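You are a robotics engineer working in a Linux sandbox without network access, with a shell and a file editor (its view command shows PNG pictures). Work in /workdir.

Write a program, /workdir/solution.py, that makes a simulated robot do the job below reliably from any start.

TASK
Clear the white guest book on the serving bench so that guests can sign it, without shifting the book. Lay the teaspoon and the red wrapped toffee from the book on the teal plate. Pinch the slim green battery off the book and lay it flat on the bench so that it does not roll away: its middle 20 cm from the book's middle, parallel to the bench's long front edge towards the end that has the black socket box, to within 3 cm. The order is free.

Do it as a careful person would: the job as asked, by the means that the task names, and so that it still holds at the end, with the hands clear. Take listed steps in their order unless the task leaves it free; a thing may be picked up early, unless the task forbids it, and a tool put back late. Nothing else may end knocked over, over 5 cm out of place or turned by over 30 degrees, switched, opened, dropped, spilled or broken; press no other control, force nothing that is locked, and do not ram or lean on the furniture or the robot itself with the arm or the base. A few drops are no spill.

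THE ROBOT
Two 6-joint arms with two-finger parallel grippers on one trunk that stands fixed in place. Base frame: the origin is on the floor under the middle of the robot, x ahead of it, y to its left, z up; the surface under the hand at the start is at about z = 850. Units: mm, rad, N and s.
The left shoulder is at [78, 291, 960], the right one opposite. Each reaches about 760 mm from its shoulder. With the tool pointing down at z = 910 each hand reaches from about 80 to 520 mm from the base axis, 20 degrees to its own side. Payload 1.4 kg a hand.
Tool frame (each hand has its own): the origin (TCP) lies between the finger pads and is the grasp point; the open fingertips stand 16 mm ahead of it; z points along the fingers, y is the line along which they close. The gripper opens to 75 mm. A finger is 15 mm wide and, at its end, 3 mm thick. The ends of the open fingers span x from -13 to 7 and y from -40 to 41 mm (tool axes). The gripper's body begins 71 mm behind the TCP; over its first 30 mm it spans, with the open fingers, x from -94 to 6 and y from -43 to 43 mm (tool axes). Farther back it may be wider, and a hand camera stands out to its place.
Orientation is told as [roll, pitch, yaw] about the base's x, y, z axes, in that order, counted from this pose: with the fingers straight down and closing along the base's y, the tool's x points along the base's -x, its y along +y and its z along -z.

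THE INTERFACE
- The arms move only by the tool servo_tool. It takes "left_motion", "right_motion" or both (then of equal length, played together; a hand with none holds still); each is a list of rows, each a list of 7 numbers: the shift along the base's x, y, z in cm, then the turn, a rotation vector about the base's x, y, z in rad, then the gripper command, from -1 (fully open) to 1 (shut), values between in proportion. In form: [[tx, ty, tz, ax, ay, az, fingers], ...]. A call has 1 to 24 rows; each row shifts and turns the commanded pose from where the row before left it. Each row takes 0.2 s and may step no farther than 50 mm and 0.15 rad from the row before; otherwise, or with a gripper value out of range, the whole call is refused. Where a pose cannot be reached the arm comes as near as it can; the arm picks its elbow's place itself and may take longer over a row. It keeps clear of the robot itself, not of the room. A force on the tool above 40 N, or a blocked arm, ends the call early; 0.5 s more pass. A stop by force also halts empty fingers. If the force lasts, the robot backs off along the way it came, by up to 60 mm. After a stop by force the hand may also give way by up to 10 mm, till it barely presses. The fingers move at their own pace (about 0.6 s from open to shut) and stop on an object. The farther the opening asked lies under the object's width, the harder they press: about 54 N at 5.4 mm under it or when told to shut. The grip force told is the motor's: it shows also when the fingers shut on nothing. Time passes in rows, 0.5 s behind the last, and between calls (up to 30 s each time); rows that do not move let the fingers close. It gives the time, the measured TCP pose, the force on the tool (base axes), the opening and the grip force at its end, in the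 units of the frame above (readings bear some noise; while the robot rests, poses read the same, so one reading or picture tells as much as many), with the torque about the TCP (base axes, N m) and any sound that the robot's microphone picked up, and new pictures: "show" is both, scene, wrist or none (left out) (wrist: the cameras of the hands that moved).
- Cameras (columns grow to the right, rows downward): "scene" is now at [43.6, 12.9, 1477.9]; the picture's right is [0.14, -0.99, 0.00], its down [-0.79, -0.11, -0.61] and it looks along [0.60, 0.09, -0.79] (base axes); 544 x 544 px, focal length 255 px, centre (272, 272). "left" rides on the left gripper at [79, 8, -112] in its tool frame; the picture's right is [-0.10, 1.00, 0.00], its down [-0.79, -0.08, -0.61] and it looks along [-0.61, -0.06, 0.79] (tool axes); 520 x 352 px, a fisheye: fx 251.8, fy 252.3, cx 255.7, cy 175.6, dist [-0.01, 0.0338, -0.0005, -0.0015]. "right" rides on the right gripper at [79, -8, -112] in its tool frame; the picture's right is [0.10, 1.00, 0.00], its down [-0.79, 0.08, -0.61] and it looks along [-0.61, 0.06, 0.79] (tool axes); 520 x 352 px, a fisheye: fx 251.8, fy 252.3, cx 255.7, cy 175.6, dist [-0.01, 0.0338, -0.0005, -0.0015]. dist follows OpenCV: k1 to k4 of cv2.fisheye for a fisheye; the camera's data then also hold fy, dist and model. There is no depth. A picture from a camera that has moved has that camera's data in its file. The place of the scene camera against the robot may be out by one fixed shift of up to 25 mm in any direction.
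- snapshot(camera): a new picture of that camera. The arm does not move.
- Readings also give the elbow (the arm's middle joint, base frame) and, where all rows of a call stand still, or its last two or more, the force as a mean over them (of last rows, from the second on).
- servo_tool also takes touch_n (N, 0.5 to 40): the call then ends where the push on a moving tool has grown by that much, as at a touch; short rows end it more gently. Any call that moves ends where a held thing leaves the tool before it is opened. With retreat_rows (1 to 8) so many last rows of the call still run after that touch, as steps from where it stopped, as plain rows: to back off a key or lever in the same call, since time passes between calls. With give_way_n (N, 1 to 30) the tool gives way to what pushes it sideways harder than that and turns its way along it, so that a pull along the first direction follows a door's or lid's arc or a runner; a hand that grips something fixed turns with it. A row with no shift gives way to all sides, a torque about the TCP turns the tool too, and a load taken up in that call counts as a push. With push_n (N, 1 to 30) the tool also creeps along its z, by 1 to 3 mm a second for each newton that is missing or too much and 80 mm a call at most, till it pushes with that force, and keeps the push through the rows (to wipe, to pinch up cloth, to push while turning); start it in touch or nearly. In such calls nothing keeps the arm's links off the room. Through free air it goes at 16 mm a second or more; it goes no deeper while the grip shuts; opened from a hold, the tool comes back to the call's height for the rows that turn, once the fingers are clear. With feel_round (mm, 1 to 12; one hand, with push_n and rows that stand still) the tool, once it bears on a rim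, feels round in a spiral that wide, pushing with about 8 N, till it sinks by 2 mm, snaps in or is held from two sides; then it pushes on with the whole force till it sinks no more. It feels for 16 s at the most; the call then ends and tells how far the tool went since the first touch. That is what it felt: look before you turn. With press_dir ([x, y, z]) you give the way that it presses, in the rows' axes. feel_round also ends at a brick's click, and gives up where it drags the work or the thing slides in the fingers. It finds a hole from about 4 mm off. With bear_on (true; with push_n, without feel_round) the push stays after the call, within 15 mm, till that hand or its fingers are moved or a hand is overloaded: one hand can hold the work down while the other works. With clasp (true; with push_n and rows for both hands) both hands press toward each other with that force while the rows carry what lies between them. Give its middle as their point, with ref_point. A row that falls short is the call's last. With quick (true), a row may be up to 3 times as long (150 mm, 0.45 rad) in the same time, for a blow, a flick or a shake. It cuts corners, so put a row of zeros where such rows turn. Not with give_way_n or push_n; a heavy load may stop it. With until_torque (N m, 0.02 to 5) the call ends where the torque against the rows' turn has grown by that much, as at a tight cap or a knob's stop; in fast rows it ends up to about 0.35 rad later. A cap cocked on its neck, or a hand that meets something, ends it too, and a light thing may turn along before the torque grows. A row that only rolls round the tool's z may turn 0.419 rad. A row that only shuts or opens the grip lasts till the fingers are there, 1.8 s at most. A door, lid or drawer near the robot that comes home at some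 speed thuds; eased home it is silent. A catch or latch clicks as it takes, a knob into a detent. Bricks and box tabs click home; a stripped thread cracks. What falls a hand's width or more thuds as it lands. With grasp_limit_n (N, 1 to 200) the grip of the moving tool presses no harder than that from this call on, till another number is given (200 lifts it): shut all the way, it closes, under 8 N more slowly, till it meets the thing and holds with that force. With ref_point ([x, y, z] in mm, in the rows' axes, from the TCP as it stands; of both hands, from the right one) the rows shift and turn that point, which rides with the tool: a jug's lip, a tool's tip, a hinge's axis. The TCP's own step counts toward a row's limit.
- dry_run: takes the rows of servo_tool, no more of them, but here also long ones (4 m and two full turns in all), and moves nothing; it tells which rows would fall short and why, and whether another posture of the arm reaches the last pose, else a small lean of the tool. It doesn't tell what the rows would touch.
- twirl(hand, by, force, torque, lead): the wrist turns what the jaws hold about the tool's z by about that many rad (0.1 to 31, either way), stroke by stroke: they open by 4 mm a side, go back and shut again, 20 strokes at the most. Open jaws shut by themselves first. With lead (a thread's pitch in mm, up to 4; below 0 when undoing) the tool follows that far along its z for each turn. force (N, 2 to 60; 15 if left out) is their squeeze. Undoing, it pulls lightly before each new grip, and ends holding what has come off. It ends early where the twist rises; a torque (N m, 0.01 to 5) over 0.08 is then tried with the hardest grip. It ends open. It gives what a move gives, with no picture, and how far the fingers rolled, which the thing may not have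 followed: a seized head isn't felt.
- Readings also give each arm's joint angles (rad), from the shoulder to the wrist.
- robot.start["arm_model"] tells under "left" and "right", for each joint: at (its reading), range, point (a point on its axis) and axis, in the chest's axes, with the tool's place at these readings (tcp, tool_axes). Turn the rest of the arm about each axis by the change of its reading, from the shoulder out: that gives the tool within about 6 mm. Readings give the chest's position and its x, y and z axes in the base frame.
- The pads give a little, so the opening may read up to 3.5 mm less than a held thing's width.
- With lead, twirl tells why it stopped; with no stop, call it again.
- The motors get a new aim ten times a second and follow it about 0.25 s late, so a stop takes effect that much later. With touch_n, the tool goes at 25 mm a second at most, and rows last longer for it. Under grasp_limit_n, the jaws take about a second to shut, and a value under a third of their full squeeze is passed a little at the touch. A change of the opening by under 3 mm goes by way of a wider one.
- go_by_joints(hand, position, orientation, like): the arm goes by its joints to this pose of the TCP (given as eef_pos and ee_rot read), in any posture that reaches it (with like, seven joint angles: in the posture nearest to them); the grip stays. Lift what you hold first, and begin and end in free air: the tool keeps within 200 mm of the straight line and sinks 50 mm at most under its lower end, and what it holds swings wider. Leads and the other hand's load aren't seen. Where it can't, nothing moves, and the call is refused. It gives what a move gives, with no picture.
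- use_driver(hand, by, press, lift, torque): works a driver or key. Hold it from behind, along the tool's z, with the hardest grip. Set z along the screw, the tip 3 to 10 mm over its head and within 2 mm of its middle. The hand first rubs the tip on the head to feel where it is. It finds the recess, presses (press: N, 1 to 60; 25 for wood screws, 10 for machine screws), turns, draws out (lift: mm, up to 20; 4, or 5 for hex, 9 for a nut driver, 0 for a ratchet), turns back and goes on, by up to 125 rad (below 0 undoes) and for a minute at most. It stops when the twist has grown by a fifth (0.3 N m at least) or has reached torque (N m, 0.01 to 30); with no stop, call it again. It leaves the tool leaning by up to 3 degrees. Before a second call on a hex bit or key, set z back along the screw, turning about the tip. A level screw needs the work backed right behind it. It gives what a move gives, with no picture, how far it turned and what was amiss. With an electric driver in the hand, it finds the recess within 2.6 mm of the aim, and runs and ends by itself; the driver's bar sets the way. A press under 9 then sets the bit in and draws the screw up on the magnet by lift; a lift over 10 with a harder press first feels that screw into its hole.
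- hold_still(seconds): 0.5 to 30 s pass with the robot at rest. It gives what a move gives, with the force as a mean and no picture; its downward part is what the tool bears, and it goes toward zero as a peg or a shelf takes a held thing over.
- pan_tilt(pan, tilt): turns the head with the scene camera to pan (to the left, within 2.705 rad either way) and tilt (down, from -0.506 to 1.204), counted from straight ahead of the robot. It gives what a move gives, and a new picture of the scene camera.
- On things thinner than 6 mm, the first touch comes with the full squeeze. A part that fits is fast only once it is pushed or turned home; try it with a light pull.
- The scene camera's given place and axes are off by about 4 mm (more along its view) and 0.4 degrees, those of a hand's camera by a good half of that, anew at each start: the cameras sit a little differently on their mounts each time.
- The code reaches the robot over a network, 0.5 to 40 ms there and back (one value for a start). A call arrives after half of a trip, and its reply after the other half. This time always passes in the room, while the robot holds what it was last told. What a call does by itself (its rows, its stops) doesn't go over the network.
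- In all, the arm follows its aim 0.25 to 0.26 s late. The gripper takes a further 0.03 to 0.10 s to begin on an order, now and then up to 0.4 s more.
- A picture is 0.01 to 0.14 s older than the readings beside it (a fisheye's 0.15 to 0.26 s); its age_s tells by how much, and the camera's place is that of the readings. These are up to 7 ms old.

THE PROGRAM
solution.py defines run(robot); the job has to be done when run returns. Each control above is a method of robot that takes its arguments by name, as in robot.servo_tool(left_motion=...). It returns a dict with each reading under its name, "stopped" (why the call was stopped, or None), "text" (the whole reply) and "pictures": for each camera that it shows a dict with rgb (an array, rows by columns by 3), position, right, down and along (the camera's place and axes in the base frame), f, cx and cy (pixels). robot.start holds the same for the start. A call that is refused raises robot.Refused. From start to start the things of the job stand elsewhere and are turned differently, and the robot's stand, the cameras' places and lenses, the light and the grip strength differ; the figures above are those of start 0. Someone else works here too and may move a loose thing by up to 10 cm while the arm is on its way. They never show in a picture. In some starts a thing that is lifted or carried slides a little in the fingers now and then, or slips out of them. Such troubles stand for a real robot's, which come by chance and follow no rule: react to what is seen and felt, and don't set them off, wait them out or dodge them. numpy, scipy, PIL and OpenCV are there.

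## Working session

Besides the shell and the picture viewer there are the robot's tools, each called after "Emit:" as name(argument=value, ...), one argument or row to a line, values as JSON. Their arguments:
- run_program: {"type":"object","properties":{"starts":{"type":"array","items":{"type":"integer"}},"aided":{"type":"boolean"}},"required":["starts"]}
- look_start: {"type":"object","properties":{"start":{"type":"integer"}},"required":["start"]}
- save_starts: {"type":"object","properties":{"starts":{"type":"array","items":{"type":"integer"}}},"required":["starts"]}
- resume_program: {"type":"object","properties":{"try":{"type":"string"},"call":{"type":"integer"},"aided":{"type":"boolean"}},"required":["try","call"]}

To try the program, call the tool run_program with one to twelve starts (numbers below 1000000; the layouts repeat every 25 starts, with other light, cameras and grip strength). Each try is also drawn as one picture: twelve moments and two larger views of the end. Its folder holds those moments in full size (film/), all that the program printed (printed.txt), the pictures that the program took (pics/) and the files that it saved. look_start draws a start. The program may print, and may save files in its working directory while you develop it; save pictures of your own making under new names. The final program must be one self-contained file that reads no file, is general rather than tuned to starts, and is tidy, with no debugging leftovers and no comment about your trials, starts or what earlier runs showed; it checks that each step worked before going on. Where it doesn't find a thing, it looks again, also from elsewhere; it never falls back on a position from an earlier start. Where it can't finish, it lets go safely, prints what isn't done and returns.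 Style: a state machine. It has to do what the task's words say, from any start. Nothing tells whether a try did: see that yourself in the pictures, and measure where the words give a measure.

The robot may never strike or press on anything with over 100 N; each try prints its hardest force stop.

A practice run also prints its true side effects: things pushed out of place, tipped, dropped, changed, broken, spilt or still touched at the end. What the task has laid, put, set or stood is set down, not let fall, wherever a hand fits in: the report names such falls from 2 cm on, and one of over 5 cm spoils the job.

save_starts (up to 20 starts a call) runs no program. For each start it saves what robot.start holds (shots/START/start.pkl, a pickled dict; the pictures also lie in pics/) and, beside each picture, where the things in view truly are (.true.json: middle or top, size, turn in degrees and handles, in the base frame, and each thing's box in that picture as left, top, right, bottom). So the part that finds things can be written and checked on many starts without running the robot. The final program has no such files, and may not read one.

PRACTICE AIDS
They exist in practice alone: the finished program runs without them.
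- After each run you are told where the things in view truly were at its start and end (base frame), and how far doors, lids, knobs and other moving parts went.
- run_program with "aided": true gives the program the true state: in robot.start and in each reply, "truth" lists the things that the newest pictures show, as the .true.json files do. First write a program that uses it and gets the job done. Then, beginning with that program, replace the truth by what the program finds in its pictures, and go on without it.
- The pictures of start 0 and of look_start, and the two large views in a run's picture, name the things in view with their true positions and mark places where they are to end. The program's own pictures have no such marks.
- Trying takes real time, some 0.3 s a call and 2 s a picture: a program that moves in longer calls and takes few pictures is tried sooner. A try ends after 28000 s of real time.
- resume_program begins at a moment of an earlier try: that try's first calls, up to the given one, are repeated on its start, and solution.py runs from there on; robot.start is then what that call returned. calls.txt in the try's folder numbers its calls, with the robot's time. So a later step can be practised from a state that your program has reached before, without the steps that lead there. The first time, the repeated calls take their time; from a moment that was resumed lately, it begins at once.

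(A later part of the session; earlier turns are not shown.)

```bash
cd /workdir && ls && cat build.sh && wc -l src/*.py && cat src/a_head.py src/e_job.py
```

```text
build.sh
edit.py
fing.py
fing2.py
fo.py
jan.py
jan2.py
jan3.py
jan4.py
jan5.py
kin.py
mont.py
ov.py
pics
plot.py
probe_head.py
runs
shots
so.py
solution.py
solution_v23.py
solution_v38.py
src
src_v17
src_v23
src_v30
src_v36
src_v38
start0
summ.py
t_222.py
t_align.py
t_bat.py
t_book.py
t_cap.py
t_carry.py
t_carry2.py
t_dbg.py
t_elbow.py
t_fit.py
t_follow.py
t_like.py
t_m2.py
t_mount.py
t_moves.py
t_plan.py
t_plan2.py
t_plate.py
t_roll.py
t_rough.py
t_scene.py
t_score.py
t_slips.py
t_sock.py
t_spoon.py
t_tuck.py
tl.py
tr.py
vis0.py
#!/bin/bash
cd /workdir; cat src/a_head.py src/b_see.py src/c_arm.py src/d_plan.py src/e_job.py > solution.py
for f in "$@"; do cat src/$f.py >> solution.py; done
python3 -c "import solution" && wc -l solution.py
  189 src/a_head.py
  478 src/b_see.py
  229 src/c_arm.py
  210 src/d_plan.py
  331 src/e_job.py
   15 src/x_after.py
    2 src/x_collect.py
   20 src/x_drop.py
   27 src/x_drop2.py
   41 src/x_drop3.py
   21 src/x_hold.py
   17 src/x_level.py
   28 src/x_spoon.py
   20 src/x_sysid.py
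    2 src/x_t.py
   24 src/x_wobble.py
   70 src/z_debug.py
 1724 total
"""Clear the guest book: teaspoon and toffee onto the plate, battery onto the bench.

The head camera maps the bench. Each hand camera then finds its own true pose from the
outlines of book and plate, which takes out the sag and play of the arm, and guides the
pinch. Things are carried low and set down by touch. Units: mm, rad, N.
"""
from dataclasses import dataclass, replace
from enum import Enum, auto
from operator import itemgetter

import cv2
import numpy as np
from scipy.ndimage import map_coordinates
from scipy.optimize import least_squares
from scipy.spatial.transform import Rotation

BENCH_Z = 850.0
BOOK_SIZE = np.array([155.0, 205.0])
BOOK_Z = BENCH_Z + 11
PLATE_RADIUS = 99.5
PLATE_FLAT_RADIUS = 63.0
PLATE_FLOOR_Z = BENCH_Z + 6
PLATE_RIM_Z = BENCH_Z + 20
BATTERY_OFFSET = 200.0
SOCKET_SIDE = -1        # the socket box is fixed at the bench's right end, seen from its front

MOST_ROWS = 24
FULL_GAP = 75.0
TOOL_DOWN = np.diag([-1.0, 1.0, -1.0])
UP = np.array([0.0, 0.0, 1.0])
# Sections of a finger from its tip back: tool z, least and greatest tool x, thickness.
FINGER = np.array([[16.7, -8, 7, 2.7], [-13, -26, 6.5, 8.6], [-50, -52, 6.5, 22], [-66, -66, 6.5, 27]])


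@dataclass(frozen=True, eq=False)
class Kind:
    """A thing as a row of stations: place along it, half width, middle height, half height."""
    name: str
    stations: np.ndarray
    feet: tuple                 # the two places along it on which it rests
    pinches: tuple              # places along it to pinch at, the best first
    least_gap: float            # the fingers read less than this when they hold nothing
    least_score: float = 0.17   # a poorer match with a picture isn't the thing
    leeway: float = 2.2         # how far the closing fingers may push it aside
    balance: float = 0.0        # the place along it where it balances
    coloured_from: int = 0      # the first station of the part that has the thing's colour


SPOON = Kind(
    "teaspoon",
    np.array([[-70, 2, 3, 1], [-66, 4.6, 2.5, 1], [-52, 4.7, 1.5, 1], [-19, 3, 7, 1], [12, 1.8, 12.5, 1],
              [22, 2, 12.5, 1], [26, 7, 11.5, 1], [35, 12.5, 11, 1], [46, 14.5, 10.5, 1], [58, 12, 10, 1],
              [66, 7, 10, 1], [70, 1, 10, 1]]),
    feet=(-55, 46), pinches=(10, 16, 4, -2, -10, -19, 44),
    least_gap=1.2, least_score=0.3, leeway=0.4, balance=18)
TOFFEE = Kind(
    "toffee",
    np.array([[-15, 5, 6, 4], [-10, 2.5, 6, 2], [-8, 7.5, 6, 6], [8, 7.5, 6, 6], [10, 2.5, 6, 2], [15, 5, 6, 4]]),
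    feet=(-7, 7), pinches=(0, -4, 4), least_gap=4.0)
BATTERY = Kind(
    "battery",
    np.array([[-25, 7.2, 7.2, 7.2], [-11, 7.2, 7.2, 7.2], [25, 7.2, 7.2, 7.2]]),
    feet=(-20, 20), pinches=(0, -6, 6, -12, 12, -18, 18), least_gap=6.0, coloured_from=1)
KINDS = (BATTERY, SPOON, TOFFEE)
CLEAR_SCORE = 0.5       # a match with a picture that leaves no doubt


def heading(angle):
    return np.array([np.cos(angle), np.sin(angle)])


def turn2(angle):
    return np.array([[np.cos(angle), -np.sin(angle)], [np.sin(angle), np.cos(angle)]])


def wrap(angle, period=2 * np.pi):
    return (angle + period / 2) % period - period / 2


def rotation(vector):
    return cv2.Rodrigues(np.asarray(vector, float))[0]


def rotation_vector(matrix):
    return Rotation.from_matrix(matrix).as_rotvec()


def tool_axes(tilt, yaw):
    """Fingers closing level, leaning forward by tilt in the direction yaw."""
    return rotation(yaw * UP) @ rotation([0, -tilt, 0]) @ TOOL_DOWN


def at_height(xy, z):
    xy = np.asarray(xy, float)
    return np.concatenate([xy, np.broadcast_to(z, xy.shape[:-1])[..., None]], -1)


def ramp(value, low, high):
    return np.clip((value - low) / (high - low), 0, 1)


def distance(a, b):
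    return np.linalg.norm(np.subtract(a, b), axis=-1)


def outside_book(xy, book, book_yaw):
    """How far the points lie outside the book's outline; below 0 inside."""
    return (np.abs((xy - book) @ turn2(book_yaw)) - BOOK_SIZE / 2).max(-1)


@dataclass
class Thing:
    kind: Kind
    xy: np.ndarray
    yaw: float
    z: float                # the height of what it lies on, under its middle
    slope: float = 0.0      # how that rises along it

    def point(self, along):
        return self.xy + np.multiply.outer(along, heading(self.yaw))

    def ground(self, along):
        return self.z + self.slope * np.asarray(along)


class Layout:
    """What is known of the bench top."""

    def __init__(self, book, book_yaw, plate):
        self.book, self.book_yaw, self.plate = book, book_yaw, plate
        self.edge_yaw = None        # the direction square to the front edge, into the bench
        self.edge_offset = None
        self.things = {}

    def behind_edge(self, xy):
        return xy @ heading(self.edge_yaw) - self.edge_offset

    def surface(self, xy):
        """The height of bench, book or plate at the points."""
        radius = distance(xy, self.plate)
        dish = np.interp(radius, [PLATE_FLAT_RADIUS, PLATE_RADIUS], [PLATE_FLOOR_Z, PLATE_RIM_Z])
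        rest = np.where(outside_book(xy, self.book, self.book_yaw) < 0, BOOK_Z, BENCH_Z)
        return np.where(radius < PLATE_RADIUS, dish, rest)

    def laid(self, kind, xy, yaw):
        """A thing as it would rest at this place: with its weight as low as it can be."""
        along, slopes = np.linspace(*kind.stations[[0, -1], 0], 29), np.linspace(-0.4, 0.4, 81)
        _, wide, middle, high = (np.interp(along, kind.stations[:, 0], column) for column in kind.stations.T)
        keel = np.minimum(middle - high, np.abs(along[:, None] - kind.feet).min(1) ** 2 / 60)
        across = np.linspace(-1, 1, 9)[:, None]
        points = xy + np.stack(np.broadcast_arrays(along, across * wide), -1) @ turn2(yaw).T
        least = (self.surface(points) - keel - across ** 2 * (middle - keel)).max(0)
        heights = (least - np.outer(slopes, along)).max(1)
        best = np.argmin(heights + kind.balance * slopes + np.abs(slopes))
        return Thing(kind, xy, yaw, heights[best], slopes[best])

    def astride_rim(self, thing):
        """Whether a thing reaches over or under the plate's rim, with bare bench under its feet."""
        along = np.linspace(*thing.kind.stations[[0, -1], 0], 29)
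        inmost = distance(thing.point(along), self.plate) - np.interp(along, *thing.kind.stations.T[:2])
        feet = thing.point(thing.kind.feet)
        return (inmost.min() < PLATE_RADIUS and distance(feet, self.plate).min() > PLATE_RADIUS - 8
                and outside_book(feet, self.book, self.book_yaw).min() > 0)

    def top(self, xy, leave_out):
        """The height of whatever stands at the points, but for the thing of one kind."""
        height = self.surface(xy)
        for thing in self.things.values():
            if thing.kind is not leave_out:
                along, wide, middle, high = thing.kind.stations.T
                local = (xy - thing.xy) @ turn2(thing.yaw)
                s = local[..., 0]
                inside = np.abs(local[..., 1]) < np.interp(s, along, wide, -1, -1)
                tall = thing.ground(s) + np.interp(s, along, middle + high)
                height = np.where(inside, np.maximum(height, tall), height)
        return height

    def battery_goal(self):
        return self.book + BATTERY_OFFSET * heading(self.edge_yaw + SOCKET_SIDE * np.pi / 2)

    def in_place(self, kind):
        thing = self.things.get(kind)
        if thing is None:
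            return False
        if kind is BATTERY:
            return distance(thing.xy, self.battery_goal()) < 20
        return distance(thing.point(kind.feet), self.plate).max() < PLATE_FLAT_RADIUS + 8


# ---------------------------------------------------------------- the job

class State(Enum):
    SURVEY = auto()
    SEARCH = auto()
    CHOOSE = auto()
    APPROACH = auto()
    DRAG = auto()
    STRADDLE = auto()
    BACK_OFF = auto()
    PINCH = auto()
    CARRY = auto()
    SET_DOWN = auto()
    RELEASE = auto()
    LEVEL = auto()
    RECOVER = auto()
    FINISH = auto()
    END = auto()


class Job:
    HEAD_POSES = ((0.1, 0.95), (-0.2, 0.85), (0.35, 1.05), (0.0, 0.7))
    MOST_ATTEMPTS = 8
    MOST_TROUBLES = 14
    GRIP_FORCE = 25.0
    CARRY_CLEARANCE = 20.0

    def __init__(self, robot):
        self.robot = robot
        self.arms = [Arm(robot, side) for side in ("left", "right")]
        self.layout = None
        self.attempts = dict.fromkeys(KINDS, 0)
        self.kind = self.transfer = None
        self.held_at = None         # the point under the held thing's middle, in the tool
        self.laid = set()           # the kinds that were last set down, not dropped
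        self.phantoms = []          # things that the head showed where a hand then found none
        self.troubles = 0

    def run(self):
        state = State.SURVEY
        while state is not State.END:
            try:
                state = getattr(self, state.name.lower())()
            except (Interrupted, self.robot.Refused) as trouble:
                print(f"{state.name.lower()}: {trouble}")
                self.troubles += 1
                state = State.END if state is State.FINISH else State.RECOVER
        left = [kind.name for kind in KINDS if not (self.layout and self.layout.in_place(kind))]
        print("Not done: " + ", ".join(left) if left else "Done: the book is clear and all things are in place.")

    @property
    def arm(self):
        return self.transfer.arm

    @property
    def thing(self):
        return self.layout.things[self.kind]

    def holding(self):
        return self.held_at is not None and self.arm.gap > self.kind.least_gap

    def done(self, kind):
        return kind in self.laid and self.layout.in_place(kind)

    def look(self, arm):
        """Takes a hand picture and corrects the hand's error and the plate's place from it."""
        view = arm.view()
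        fit = locate_hand(view, self.layout, arm.error, arm.error_known)
        if fit.sound() and distance(fit.state[:3], 0) < 45:
            arm.error, arm.error_known = fit.state[:6], True
            if fit.on_plate >= 22:
                self.layout.plate = fit.state[9:]
        view.correct(arm.error)
        return view

    def track(self, view, spot, kinds):
        """Updates the things near a spot from a hand's view. Returns the kinds that it shows."""
        layout, shown = self.layout, []
        for kind, known in list(layout.things.items()):
            if kind in kinds and distance(known.xy, spot) < 130:
                thing = follow_thing(view, layout, known)
                if thing:
                    layout.things[kind] = thing
                    shown.append(kind)
        return shown

    def sight(self, must_show=True):
        """Looks at the thing to be pinched and its neighbours. Returns how far it has shifted."""
        before, view = self.thing, self.look(self.arm)
        if not self.arm.error_known:
            raise Interrupted("the book isn't where it was")
        if self.kind not in self.track(view, before.xy, KINDS) and must_show:
            self.phantoms.append(before)
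            raise Interrupted(f"the {self.kind.name} isn't where it was")
        return distance(self.thing.xy, before.xy)

    def missing(self):
        return [kind for kind in KINDS if kind not in self.layout.things]

    def survey(self):
        """With both hands out of the way, maps the bench; turns the head for what is missing."""
        for arm in self.arms:
            arm.park()
        self.layout = None
        for pan, tilt in self.HEAD_POSES:
            layout = map_bench(self.robot.pan_tilt(pan=pan, tilt=tilt)["pictures"]["scene"])
            if layout is None:
                continue
            self.layout, seen = self.layout or layout, layout.things
            layout.things = {}
            for kind in set(seen) & set(self.missing()):
                thing = replace(seen[kind], xy=seen[kind].xy + self.layout.book - layout.book)
                if not any(ghost.kind is kind and distance(ghost.xy, thing.xy) < 10 for ghost in self.phantoms):
                    self.layout.things[kind] = thing
            if not self.missing():
                return State.CHOOSE
        return State.SEARCH if self.layout else State.FINISH

    def search(self):
        """Looks from close by, with the hand cameras, for things that the head doesn't show."""
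        layout = self.layout
        for spot in (layout.book, layout.plate, layout.battery_goal()):
            arm = min(self.arms, key=lambda arm: distance(arm.shoulder, spot))
            outward = np.arctan2(*(spot - arm.shoulder)[::-1])
            arm.move(at_height(spot - 40 * heading(outward), BOOK_Z + 100), tool_axes(TILTS[2], outward))
            view = self.look(arm)
            for kind in self.missing():
                thing, score = find_thing(view, layout, kind, spot, 200)
                if score > kind.least_score + 0.1:
                    layout.things[kind] = thing
            arm.park()
            if not self.missing():
                break
        return State.CHOOSE

    def choose(self):
        """Takes the first thing that is out of place and can be got at."""
        transfers = []
        for kind in KINDS:
            if kind in self.layout.things and not self.done(kind) and self.attempts[kind] < self.MOST_ATTEMPTS:
                transfer = plan_transfer(self.layout, self.arms, self.layout.things[kind])
                if transfer:
                    transfers.append(transfer)
                    if transfer.cost < 25:
                        break
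        if not transfers:
            return State.FINISH
        self.transfer = min(transfers, key=lambda transfer: transfer.cost)
        self.kind = self.transfer.goal.kind
        self.attempts[self.kind] += 1
        return State.APPROACH

    def replan(self):
        """Plans anew for the thing as it is seen now, unless the other arm would do better."""
        transfer = plan_transfer(self.layout, [self.arm], self.thing)
        if transfer is None or transfer.cost > self.transfer.cost + 30:
            transfer = plan_transfer(self.layout, self.arms, self.thing)
        if transfer is None or transfer.arm is not self.arm:
            raise Interrupted(f"the {self.kind.name} needs another plan")
        self.transfer = transfer

    def approach(self):
        """Hovers over the thing and looks, until the thing is where the hand expects it."""
        arm = self.arm
        for _ in range(4):
            tcp, tool = self.transfer.grip.pose(self.thing)
            tcp = hover(tcp)
            if arm.parked:
                arm.move(at_height(arm.inward(tcp, 60), tcp[2] + 35), tool, 26)
            arm.opening = self.transfer.grip.opening
            arm.move(tcp, tool, 14)
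            if self.sight() > 15 and self.kind is BATTERY:      # only the head tells its ends apart
                return State.SURVEY
            self.replan()
            tcp, tool = self.transfer.grip.pose(self.thing)
            if distance(tcp[:2], arm.tcp[:2]) < 35 and distance(rotation_vector(tool @ arm.tool.T), 0) < 0.3:
                return State.DRAG if self.transfer.dragged else State.STRADDLE
        raise Interrupted(f"the {self.kind.name} doesn't keep still")

    def drag(self):
        """Draws the spoon clear of the plate's rim, with the fingertips in its bowl."""
        arm, press = self.arm, self.transfer.grip
        arm.opening = press.opening
        tcp, tool = press.pose(self.thing)
        arm.move(tcp + (READY_HEIGHT + 8) * UP, tool, 7)
        if self.sight(must_show=False) > 8:
            return State.BACK_OFF
        if not arm.touch_down(press.pose(self.thing)[0]):
            raise Interrupted("the fingers don't find the teaspoon's bowl")
        arm.move(at_height(press.tips(self.transfer.goal)[:2] + (tcp - press.tips(self.thing))[:2], arm.tcp[2]),
                 arm.tool, 3)
        arm.rise_to(arm.tcp[2] + 25, 4)
        return State.SURVEY

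    def straddle(self):
        """Lowers the open fingers round the thing, just clear of what it lies on."""
        arm, grip = self.arm, self.transfer.grip
        arm.opening = grip.opening
        tcp, tool = grip.pose(self.thing)
        arm.move(tcp + READY_HEIGHT * UP, tool, 7)
        if self.sight() > 8:
            return State.BACK_OFF
        for _ in range(3):
            tcp = grip.pose(self.thing)[0]
            if not arm.creep(tcp):
                if arm.tcp[2] > tcp[2] + 6:
                    break
                grip.clearance += arm.tcp[2] - tcp[2]
            if self.sight(must_show=False) > 8:
                return State.BACK_OFF
            if arm.near(grip.pose(self.thing)[0], 4):
                return State.PINCH
        raise Interrupted(f"the fingers don't get round the {self.kind.name}")

    def back_off(self):
        """Rises clear of a thing that has shifted, to come at it again."""
        self.arm.rise_to(hover(self.arm.tcp)[2])
        if self.attempts[self.kind] >= self.MOST_ATTEMPTS:
            raise Interrupted(f"the {self.kind.name} doesn't keep still")
        self.attempts[self.kind] += 1
        self.replan()
        return State.APPROACH

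    def pinch(self):
        """Centres the fingers, so that closing doesn't push the thing, and shuts them."""
        arm, grip = self.arm, self.transfer.grip
        for _ in range(12):
            thing, line = self.thing, arm.tool[:, 1]
            off_centre = (at_height(thing.point(grip.along), thing.ground(grip.along) + 7) - arm.tcp) @ line
            too_high = arm.tcp[2] - grip.pose(thing)[0][2]
            if abs(off_centre) < self.kind.leeway and too_high < 2.2:
                break
            arm.shift(np.clip(off_centre, -1, 1) * line - np.clip(too_high - 1, 0, 1.5) * UP)
            self.sight(must_show=False)
        before = arm.tcp
        self.held_at = arm.tool.T @ (at_height(thing.xy, thing.ground(self.kind.feet).min()) - before)
        self.laid.discard(self.kind)
        arm.set_fingers(0, 6, grasp_limit_n=self.GRIP_FORCE)
        self.held_at -= arm.tool.T @ (arm.tcp - before) / 2
        if not self.holding():
            raise Interrupted(f"the fingers missed the {self.kind.name}")
        return State.CARRY

    def goal_pose(self, lift):
        goal = self.transfer.goal
        tool = tool_axes(self.transfer.goal_tilt, goal.yaw + self.transfer.grip.yaw)
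        return at_height(goal.xy, goal.z + lift) - tool @ self.held_at, tool

    def carry(self):
        """Carries the thing just clear of what is on the way, and checks that the goal holds."""
        arm, layout, transfer = self.arm, self.layout, self.transfer
        for _ in range(3):
            goal, start = transfer.goal, arm.tcp + arm.tool @ self.held_at
            way = np.linspace(start[:2], goal.xy, 30)[:, None, None]
            reach = self.kind.stations[-1, 0] + 15
            swept = way + np.multiply.outer(np.linspace(0, reach, 8), CIRCLE[::4])
            clear_z = layout.top(swept, self.kind).max() + self.CARRY_CLEARANCE
            height = arm.tcp[2] + clear_z - start[2]
            arm.rise_to(height, 5)
            if arm.tcp[2] < height - 4:     # a stretched arm falls short
                arm.move(at_height(arm.inward(arm.tcp, 15), height), arm.tool, 5)
            arm.move(*self.goal_pose(clear_z - goal.z), 13)
            if not self.holding():
                raise Interrupted(f"the {self.kind.name} has slipped out")
            plate = layout.plate
            self.track(self.look(arm), goal.xy, set(KINDS) - {self.kind})
            if goal.z == PLATE_FLOOR_Z:
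                goal.xy = goal.xy + layout.plate - plate
            if elbow_room(layout, goal) < 21 or layout.surface(goal.xy) != goal.z:
                plan = (plan_goal(layout, arm, goal, transfer.grip, final_places)
                        or plan_goal(layout, arm, goal, transfer.grip, relay_places))
                if plan is None:
                    break
                transfer.goal, transfer.goal_tilt, _ = plan
            if distance(self.goal_pose(0)[0][:2], arm.tcp[:2]) < 20:
                return State.SET_DOWN
        raise Interrupted(f"the place for the {self.kind.name} isn't free")

    def set_down(self):
        self.arm.move(*self.goal_pose(17), 6)
        if not self.arm.touch_down(self.goal_pose(0)[0]):
            raise Interrupted(f"nothing bears the {self.kind.name}")
        self.layout.things[self.kind] = self.transfer.goal
        return State.RELEASE

    def release(self):
        """Opens a little while easing off, lets the thing come to rest between the fingers, and rises."""
        arm = self.arm
        self.held_at = None
        self.laid.add(self.kind)
        width = arm.gap
        for spare, rows in ((5, 6), (14, 3)):
            arm.opening = min(width + spare, FULL_GAP)
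            arm.shift(3 * UP, rows)
        arm.rise_to(arm.tcp[2] + 25, 4)
        plate_done = self.kind is not BATTERY and self.done(SPOON) and self.done(TOFFEE)
        return State.LEVEL if plate_done else State.SURVEY

    def level(self):
        """Presses the spoon's handle lightly, since a spoon can come to rest rolled on its bowl."""
        arm, tool = self.arm, self.arm.tool
        if SPOON in self.track(self.look(arm), self.layout.plate, [SPOON]):
            spoon, foot = self.layout.things[SPOON], SPOON.feet[0]
            tcp = at_height(spoon.point(foot), spoon.ground(foot) + 1.5) - tool @ TIP
            arm.opening = NEARLY_SHUT
            arm.move(tcp + 25 * UP, tool, 8)
            self.look(arm)
            arm.touch_down(tcp)
            arm.rise_to(arm.tcp[2] + 25, 4)
        return State.SURVEY

    def recover(self):
        """Lets go safely of whatever is held, and starts again from a fresh look."""
        if self.transfer and self.arm.opening == 0:
            arm, held_at = self.arm, self.held_at if self.holding() else None
            self.held_at = None
            if held_at is not None:
                under = arm.tcp + arm.tool @ held_at
                arm.touch_down(arm.tcp + (self.layout.surface(under[:2]) - under[2]) * UP)
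                return State.RELEASE
            arm.set_fingers(self.transfer.grip.opening, 3)
        return State.SURVEY if self.troubles <= self.MOST_TROUBLES else State.FINISH

    def finish(self):
        for arm in self.arms:
            arm.park()
        return State.END


def run(robot):
    Job(robot).run()
```

```bash
cd /workdir && cat src/c_arm.py src/d_plan.py
```

```text
# ---------------------------------------------------------------- moving

class Interrupted(Exception):
    """A move was cut short, or can't be made."""


class Arm:
    """One arm. Poses are true ones, in the frame of the layout: the read pose plus its error."""

    FRICTION_LAG = np.array([3.0, 12.0, 9.0, 6.5, 5.0, 4.0]) * 1e-3
    HEAVINESS = np.array([1, 1, 1, 0.3, 0.3, 0.3])
    ELBOW, LEAST_ELBOW_BEND, EASY_ELBOW_BEND = 2, 0.5, 0.85

    def __init__(self, robot, side):
        self.robot, self.side = robot, side
        model, chest = robot.start["arm_model"][side], np.array(robot.start["chest position"])
        self.real = np.linalg.norm(model["axis"], axis=1) > 0.5
        self.model_angles, self.limits, axes, points = (
            np.array(model[key], float)[self.real] for key in ("at", "range", "axis", "point"))
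        self.joint_axes, self.joint_points = axes / distance(axes, 0)[:, None], points + chest
        self.model_tcp = model["tcp"] + chest
        self.model_tool = Rotation.from_matrix(np.array(model["tool_axes"]).T).as_matrix()
        self.shoulder = self.joint_points[0, :2]
        self.reply = robot.start
        self.error = np.zeros(6)        # true pose less read pose: a shift and a turn about the TCP
        self.error_known = False
        camera, (tcp, tool) = View(robot.start["pictures"][side]), self.read_pose
        self.mount, self.mount_axes = tool.T @ (camera.origin - tcp), tool.T @ camera.axes
        self.fitted_mounts = []
        self.lead = np.zeros(6)         # how far each joint's command is ahead of the joint
        self.opening = FULL_GAP
        self.parked = False

    def forward(self, angles):
        """The TCP, the tool's axes and the Jacobian at these joint angles."""
        turn, shift, axes, points = np.eye(3), np.zeros(3), [], []
        for axis, point, change in zip(self.joint_axes, self.joint_points, angles - self.model_angles):
            axes.append(turn @ axis)
            points.append(turn @ point + shift)
            turn = turn @ rotation(axis * change)
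            shift = points[-1] - turn @ point
        tcp = turn @ self.model_tcp + shift
        return tcp, turn @ self.model_tool, np.c_[np.cross(axes, tcp - points), axes].T

    def inverse(self, tcp, tool, angles):
        """The joint angles for a read pose, starting from the given ones, or None."""
        weights = np.repeat([1.0, 200.0], 3)
        lowest, highest = self.limits.T.copy()
        lowest[self.ELBOW] = 0.28
        for _ in range(20):
            at, axes, jacobian = self.forward(angles)
            miss = weights * np.r_[tcp - at, rotation_vector(tool @ axes.T)]
            if np.abs(miss).max() < 0.02:
                return angles
            jacobian = weights[:, None] * jacobian
            step = np.linalg.solve(jacobian.T @ jacobian + 20 * np.eye(6), jacobian.T @ miss)
            angles = np.clip(angles + step / max(1, np.abs(step).max() / 0.5), lowest, highest)
        return None

    def as_read(self, tcp, tool):
        return tcp - self.error[:3], rotation(-self.error[3:]) @ tool

    def strain(self, tcp, tool):
        """The cost of a pose: a stretched arm sways. Endless unless every joint has some room left."""
        angles = self.inverse(*self.as_read(tcp, tool), self.model_angles)
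        if (angles is None or angles[self.ELBOW] < self.LEAST_ELBOW_BEND
                or np.abs(angles[:, None] - self.limits).min() < 0.06):
            return np.inf
        return 30 * max(self.EASY_ELBOW_BEND - angles[self.ELBOW], 0)

    def inward(self, point, by):
        """The place that much nearer to the shoulder than the point, seen from above."""
        return point[:2] + by * (self.shoulder - point[:2]) / distance(self.shoulder, point[:2])

    def reading(self, name):
        return self.reply[f"{self.side}_{name}"]

    @property
    def gap(self):
        return self.reading("finger_gap")

    @property
    def read_pose(self):
        turn = Rotation.from_euler("xyz", self.reading("ee_rot")).as_matrix()
        return np.array(self.reading("eef_pos"), float), turn @ TOOL_DOWN

    @property
    def tcp(self):
        return self.read_pose[0] + self.error[:3]

    @property
    def tool(self):
        return rotation(self.error[3:]) @ self.read_pose[1]

    @property
    def angles(self):
        read = np.array(self.reading("joint angles"))[self.real]
        exact = self.inverse(*self.read_pose, read)
        return read if exact is None else exact

    def play(self, steps, **options):
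        """Sends steps of the commanded pose (mm, rad), cut to the sizes that a call takes."""
        rows = []
        for step in np.array(steps, float):
            parts = int(max(distance(step[:3], 0) / 45, distance(step[3:], 0) / 0.14)) + 1
            row = [*(step[:3] / parts / 10), *(step[3:] / parts), 1 - 2 * self.opening / FULL_GAP]
            rows += [[float(value) for value in row]] * parts
        for first in range(0, len(rows), MOST_ROWS):
            self.reply = self.robot.servo_tool(**{f"{self.side}_motion": rows[first:first + MOST_ROWS]}, **options)
            self.parked = False
            if self.reply["stopped"]:
                self.lead = np.zeros(6)
                raise Interrupted(self.reply["stopped"])

    def follow(self, path):
        """Leads the joints along a path, each ahead of its aim by the lag that friction gives."""
        poses = [self.forward(path[0] + self.lead)]
        for before, angles in zip(path, path[1:]):
            self.lead = np.clip(self.lead + 6 * (angles - before), -self.FRICTION_LAG, self.FRICTION_LAG)
            poses.append(self.forward(angles + self.lead))
        self.play([np.r_[b[0] - a[0], rotation_vector(b[1] @ a[1].T)] for a, b in zip(poses, poses[1:])])
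        self.lead = self.lead + 0.6 * (path[-1] - self.angles)

    def move(self, tcp, tool, pace=20.0):
        """Goes straight to a pose at a mean pace in mm a row, or slower where the joints have far to go.

        The soft arm sways when a joint starts or stops briskly, so the joints ease in and out.
        """
        start, start_tool = self.read_pose
        goal, goal_tool = self.as_read(tcp, tool)
        turn = rotation_vector(goal_tool @ start_tool.T)
        line = [self.angles]
        for part in np.linspace(0, 1, MOST_ROWS + 1)[1:]:
            angles = self.inverse(start + part * (goal - start), rotation(part * turn) @ start_tool, line[-1])
            if angles is not None:
                line.append(angles)
        if angles is None:
            raise Interrupted("the pose is out of reach")
        travel = np.r_[0, np.cumsum(distance(np.diff(line, axis=0) * self.HEAVINESS, 0) + 1e-9)]
        count = max(distance(goal, start) / pace, distance(turn, 0) / 0.07, 21 * np.sqrt(travel[-1]))
        eased = travel[-1] * np.sin(np.linspace(0, np.pi / 2, min(int(count) + 1, MOST_ROWS) + 1)) ** 2
        self.follow(np.array([np.interp(eased, travel, joint) for joint in np.transpose(line)]).T)

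    def shift(self, step, rows=1):
        """Shifts the commanded pose without turning it, which the joints follow most evenly."""
        before = self.angles
        self.play([[*(step / rows), 0, 0, 0]] * rows)
        commanded = np.linalg.solve(self.forward(before)[2], [*step, 0, 0, 0])
        self.lead = np.clip(self.lead + commanded - (self.angles - before),
                            -2 * self.FRICTION_LAG, 2 * self.FRICTION_LAG)

    def near(self, tcp, sideways):
        """Whether the hand is at a point; a little low will do, as small rises come late."""
        return distance(self.tcp[:2], tcp[:2]) < sideways and -4 < self.tcp[2] - tcp[2] < 1.8

    def creep(self, tcp):
        """Closes in on a point in small shifts, sinking only while above it. False if it is blocked."""
        behind = np.zeros(3)
        for _ in range(16):
            if self.near(tcp, 2.5):
                break
            if distance(behind, 0) > 14:
                self.shift(-behind)
                return False
            miss, before = tcp - self.tcp, self.tcp
            step = 0.65 * miss
            step[2] = np.clip(step[2], -6 if distance(miss[:2], 0) < 3 else -2, max(miss[2] - 3, 0))
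            self.shift(step)
            moved = self.tcp - before
            behind = (behind + step - moved) * (distance(moved, 0) < 4)
        return True

    def rise_to(self, z, pace=8.0):
        """Goes straight up, as far towards z as the arm reaches."""
        tcp, tool = self.tcp, self.tool
        for height in np.arange(z, tcp[2] + 3, -8.0):
            goal = at_height(tcp[:2], height)
            if self.inverse(*self.as_read(goal, tool), self.angles) is not None:
                self.move(goal, tool, pace)
                return

    def touch_down(self, tcp):
        """Sinks towards a point till the hand stops following, then takes the pressure off."""
        sunk, heights = [0.0], [self.tcp[2]]
        while heights[-1] > tcp[2] - 25 and len(heights) < 60:
            miss = tcp - self.tcp
            steer = np.clip(0.5 * miss[:2], -1.5, 1.5) * (miss[2] < -6)
            step = 3.5 if miss[2] < -9 else 2.0
            self.shift(at_height(steer, -step))
            sunk.append(sunk[-1] + step)
            heights.append(self.tcp[2])
            behind = np.add(sunk, heights)
            pressed = behind[-1] - behind[-8:].min()
            stalled = len(heights) > 2 and heights[-3] - heights[-1] < 1
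            if stalled and (heights[-1] < tcp[2] + 2.5 or pressed > 12):
                self.shift(min(pressed, behind[-1] - behind[-3] + 6) * UP)
                return True
        return False

    def set_fingers(self, opening, rows=2, **options):
        self.opening = float(np.clip(opening, 0, FULL_GAP))
        self.play(np.zeros((rows, 6)), **options)

    def park(self):
        """Lifts the hand off the bench and draws it aside, out of the head camera's view."""
        if self.parked:
            return
        self.rise_to(BOOK_Z + 75)
        if self.tcp[2] < BOOK_Z + 120:
            self.move(at_height(self.inward(self.tcp, 70), BOOK_Z + 110), self.tool)
        self.opening, outward = FULL_GAP, np.sign(self.shoulder[1])
        self.move(np.array([290, 450 * outward, 1010.0]), tool_axes(0.2, 0.3 * outward), 26)
        self.parked, self.error_known = True, False

    def view(self):
        """A picture from the hand at rest, with the camera's mount checked against the fingertips."""
        for _ in range(4):
            before = self.tcp
            self.play(np.zeros((1, 6)), show="wrist")
            if distance(self.tcp, before) < 1.2:
                break
        seen = (self.reply["pictures"][self.side], *self.read_pose, self.gap)
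        fitted = HandView(*seen, self.mount, self.mount_axes).fitted_mount() if self.gap > 24 else None
        if fitted is not None:
            self.fitted_mounts.append(fitted)
        mount = np.median(self.fitted_mounts, axis=0) if self.fitted_mounts else self.mount
        return HandView(*seen, mount, self.mount_axes)


# ---------------------------------------------------------------- planning

PAD = np.array([0.0, 0.0, 9.5])     # the middle of what the pads cover of a low thing, in the tool
CAMERA = np.array([79.0, 0.0, -112.0])
TIP = np.array([FINGER[0, 2], 0, FINGER[0, 0]])     # the lowest corner of a leaning finger
READY_HEIGHT = 22.0
NEARLY_SHUT = 3.0
TILTS = np.radians([25, 29, 33, 37, 41, 44, 47, 50])
cheapest = itemgetter(0)


@dataclass
class Grip:
    """A way to pinch a thing: where along it, the hand's yaw against it, opening and tilt."""
    along: float
    aside: float
    yaw: float
    opening: float
    clearance: float        # how high the fingertips stay over what the thing lies on
    tilt: float = 0.0

    def tips(self, thing):
        """The point under the pads' middle, at the height of the fingertips."""
        point = thing.point(self.along) + self.aside * heading(thing.yaw + np.pi / 2)
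        return at_height(point, thing.ground(self.along) + self.clearance)

    def pose(self, thing):
        tool = tool_axes(self.tilt, thing.yaw + self.yaw)
        return self.tips(thing) - at_height((tool @ PAD)[:2], (tool @ TIP)[2]), tool


@dataclass
class Transfer:
    arm: Arm
    grip: Grip
    goal: Thing
    goal_tilt: float
    cost: float
    dragged: bool


def crowding(layout, thing, grip):
    """The cost of how near the fingers come to anything else; grazing it is the last resort."""
    tips = grip.tips(thing)
    for margin, cost in ((-3, np.inf), (-1.5, 130), (0, 90), (2, 50), (4, 20), (8, 5)):
        ahead = np.linspace(-25 - margin, 10 + margin, 19)
        aside = np.linspace(-1, 1, 41) * (grip.opening / 2 + 4 + margin)
        swept = tips[:2] + np.stack(np.meshgrid(ahead, aside), -1) @ turn2(thing.yaw + grip.yaw).T
        underside = np.maximum(1.2 * (-5 - margin - ahead), 0.45 * np.maximum(ahead - margin, 0))
        if np.any(layout.top(swept, thing.kind) > tips[2] + underside + max(0.4 * margin, -margin)):
            return cost
    return 0


def grips(layout, thing):
    """The least crowded grip for each yaw of the hand, with its cost, the best first."""
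    kind, options = thing.kind, []
    along, wide, middle, _ = kind.stations.T

    def clearances(place):
        height = np.interp(place, along, middle)
        usual = min(0.55 * height, 5.5)
        return [(2 * (more - usual), more) for more in (usual, height - 3.5, height - 1.4) if more >= usual]

    for yaw in (0, np.pi):
        for slant in (0,) if kind is SPOON else (0, -0.25, 0.25):
            options.append([((place - kind.pinches[0]) ** 2 / 30 + (22 - spare) / 4 + 30 * abs(slant) + extra,
                             Grip(place, 0, yaw + slant, 2 * np.interp(place, along, wide) + spare, clearance))
                            for place in kind.pinches
                            for spare in (22, 15, 9, 6) for extra, clearance in clearances(place)])
        if kind is not SPOON:
            options.append([(15 + abs(aside) + extra,
                             Grip(0, aside, yaw + np.pi / 2, 2 * along[-1] + 16, clearance))
                            for aside in (0, -3, 3, -6, 6) for extra, clearance in clearances(0)])
    bests = []
    for choices in options:
        best = (200, None)
        for cost, grip in sorted(choices, key=cheapest):
            if cost < best[0]:
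                best = min(best, (cost + crowding(layout, thing, grip), grip), key=cheapest)
        bests.append(best)
    return sorted((best for best in bests if best[1]), key=cheapest)


def bowl_presses(layout, spoon):
    """Like grips, but with the fingers together, their tips inside the spoon's bowl."""
    bowl, bests = SPOON.feet[1], []
    for yaw in (0, np.pi):
        presses = [Grip(bowl + ahead, aside, yaw, NEARLY_SHUT, 2.0) for ahead in (0, 6) for aside in range(-6, 7, 3)]
        bests.append(min(((press.along - bowl + abs(press.aside) + crowding(layout, spoon, press), press)
                          for press in presses), key=cheapest))
    return bests


def hover(tcp):
    """The point over a grip from which the hand first looks."""
    return at_height(tcp[:2], max(tcp[2] + 36, BOOK_Z + 56))


def effort(layout, arm, thing, grip):
    """The arm's strain at a grip and on the way down to it; endless unless its camera stays clear."""
    tcp, tool = grip.pose(thing)
    camera = tcp + tool @ CAMERA
    if camera[2] - 24 < layout.top(camera[:2] + 22 * CIRCLE[::6], thing.kind).max():
        return np.inf
    return max(arm.strain(hover(tcp), tool), arm.strain(tcp, tool))


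def elbow_room(layout, thing):
    """The least distance from a thing's middle line to that of any other."""
    def line(some):
        return some.point(np.linspace(*some.kind.stations[[0, -1], 0], 15))
    return min([distance(line(thing)[:, None], line(other)).min()
                for other in layout.things.values() if other.kind is not thing.kind], default=np.inf)


def final_places(layout, thing, yaw):
    """Where the thing may end, lying at this yaw, with a cost each."""
    kind = thing.kind
    if kind is BATTERY:
        spots = layout.battery_goal() + np.vstack([[0, 0], 12 * CIRCLE[::12]])
        places = [Thing(kind, spot, yaw, BENCH_Z) for spot in spots]
        return [(distance(place.xy, spots[0]) / 4, place) for place in places
                if elbow_room(layout, place) > 22 and layout.surface(place.xy) == BENCH_Z]
    aside = heading(yaw + np.pi / 2)
    if kind is SPOON:
        middle = layout.plate + 6 * heading(yaw)
        spots = [(abs(shift) / 5, middle + shift * aside) for shift in (0, -15, 15, -30, 30)]
    else:
        spots = [(0, layout.plate + 46 * way) for way in CIRCLE[::6]] + [(2, layout.plate)]
    places = [(cost, Thing(kind, spot, yaw, PLATE_FLOOR_Z)) for cost, spot in spots]
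    return [(cost + max(0, 44 - elbow_room(layout, place)) / 2, place) for cost, place in places
            if elbow_room(layout, place) > 26]


def relay_places(layout, thing, yaw):
    """Level, free places before the robot where the other hand can take the thing over."""
    places = []
    for spot in np.mgrid[380:620:20, -120:140:20].reshape(2, -1).T.astype(float):
        place = Thing(thing.kind, spot, yaw, float(layout.surface(spot)))
        ends = place.point(thing.kind.stations[[0, -1], 0] * 0.8)
        around = np.vstack([ends, spot + 30 * CIRCLE[::6]])
        if (np.all(layout.surface(around) == place.z) and layout.behind_edge(around).min() > 30
                and elbow_room(layout, place) > 35 and distance(spot, thing.xy) > 40):
            places.append((40 + (spot[0] + abs(spot[1])) / 20, place))
    return places


def drag_places(layout, spoon, _):
    """Where the spoon ends when its bowl is drawn over bare bench; the more room at its neck the better."""
    (handle, bowl), places = spoon.point(SPOON.feet), []
    ahead, left = turn2(spoon.yaw).T
    outward = left * np.sign((bowl - layout.plate) @ left)
    for forth, aside in np.mgrid[0:50:12, 0:30:4].reshape(2, -1).T:
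        way = np.linspace(bowl, bowl + forth * ahead + aside * outward, 5)[1:]
        yaw = np.arctan2(*(way[-1] - handle)[::-1])
        place = Thing(SPOON, way[-1] - SPOON.feet[1] * heading(yaw), yaw, BENCH_Z)
        clear_of_book = outside_book(way, layout.book, layout.book_yaw).min() > 16
        if (clear_of_book or aside == 0) and layout.behind_edge(way[-1]) > 25 and elbow_room(layout, place) > 26:
            room = distance(place.point(SPOON.pinches[0]), layout.plate) - PLATE_RADIUS
            places.append((3 * max(18 - room, 0) + forth / 5, place))
    return places


def plan_goal(layout, arm, thing, grip, find_places):
    """The best place and tilt to bring the thing to with this grip, with its cost, or None."""
    tilt = min(grip.tilt, max(TILTS[3], grip.tilt - 0.2)) if thing.kind is TOFFEE else grip.tilt
    target = layout.battery_goal() if thing.kind is BATTERY else layout.plate
    outward = np.arctan2(*(target - arm.shoulder)[::-1])
    square = layout.edge_yaw if thing.kind is BATTERY else outward
    options = []
    for extra, yaw in ((0, thing.yaw), (3, square - grip.yaw)):
        twist = abs(wrap(yaw + grip.yaw - square))
        options += [(cost + extra + 6 * twist ** 2 + distance(place.xy, thing.xy) / 100, place)
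                    for cost, place in find_places(layout, thing, yaw)]
    for cost, place in sorted(options, key=cheapest)[:12]:
        strain = effort(layout, arm, place, replace(grip, tilt=tilt))
        if strain < np.inf:
            return place, tilt, cost + strain
    return None


def plan_transfer(layout, arms, thing):
    """Chooses arm, grip and goal for a thing: straight to its place if possible. Or None."""
    pinches = grips(layout, thing)
    ways = [(pinches, final_places), (pinches, relay_places)]
    if thing.kind is SPOON and thing.z < BENCH_Z + 3:
        hemmed_in = layout.astride_rim(thing) or not pinches or pinches[0][0] > 45
        ways.insert(0 if hemmed_in else 2, (bowl_presses(layout, thing), drag_places))
    for options, find_places in ways:
        best, least = None, np.inf
        for arm in arms:
            outward = np.arctan2(*(thing.xy - arm.shoulder)[::-1])
            for cost, grip in options:
                twist = abs(wrap(thing.yaw + grip.yaw - outward))
                for tilt in TILTS if twist < 2.0 else ():
                    so_far = cost + 3 * twist + 70 * (tilt - TILTS[0]) ** 2
                    if so_far > least:
                        break
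                    tilted = replace(grip, tilt=tilt)
                    so_far += effort(layout, arm, thing, tilted)
                    goal = so_far < least and plan_goal(layout, arm, thing, tilted, find_places)
                    if goal and so_far + goal[2] < least:
                        least = so_far + goal[2]
                        best = Transfer(arm, tilted, goal[0], goal[1], least, find_places is drag_places)
        if best:
            return best
    return None
```

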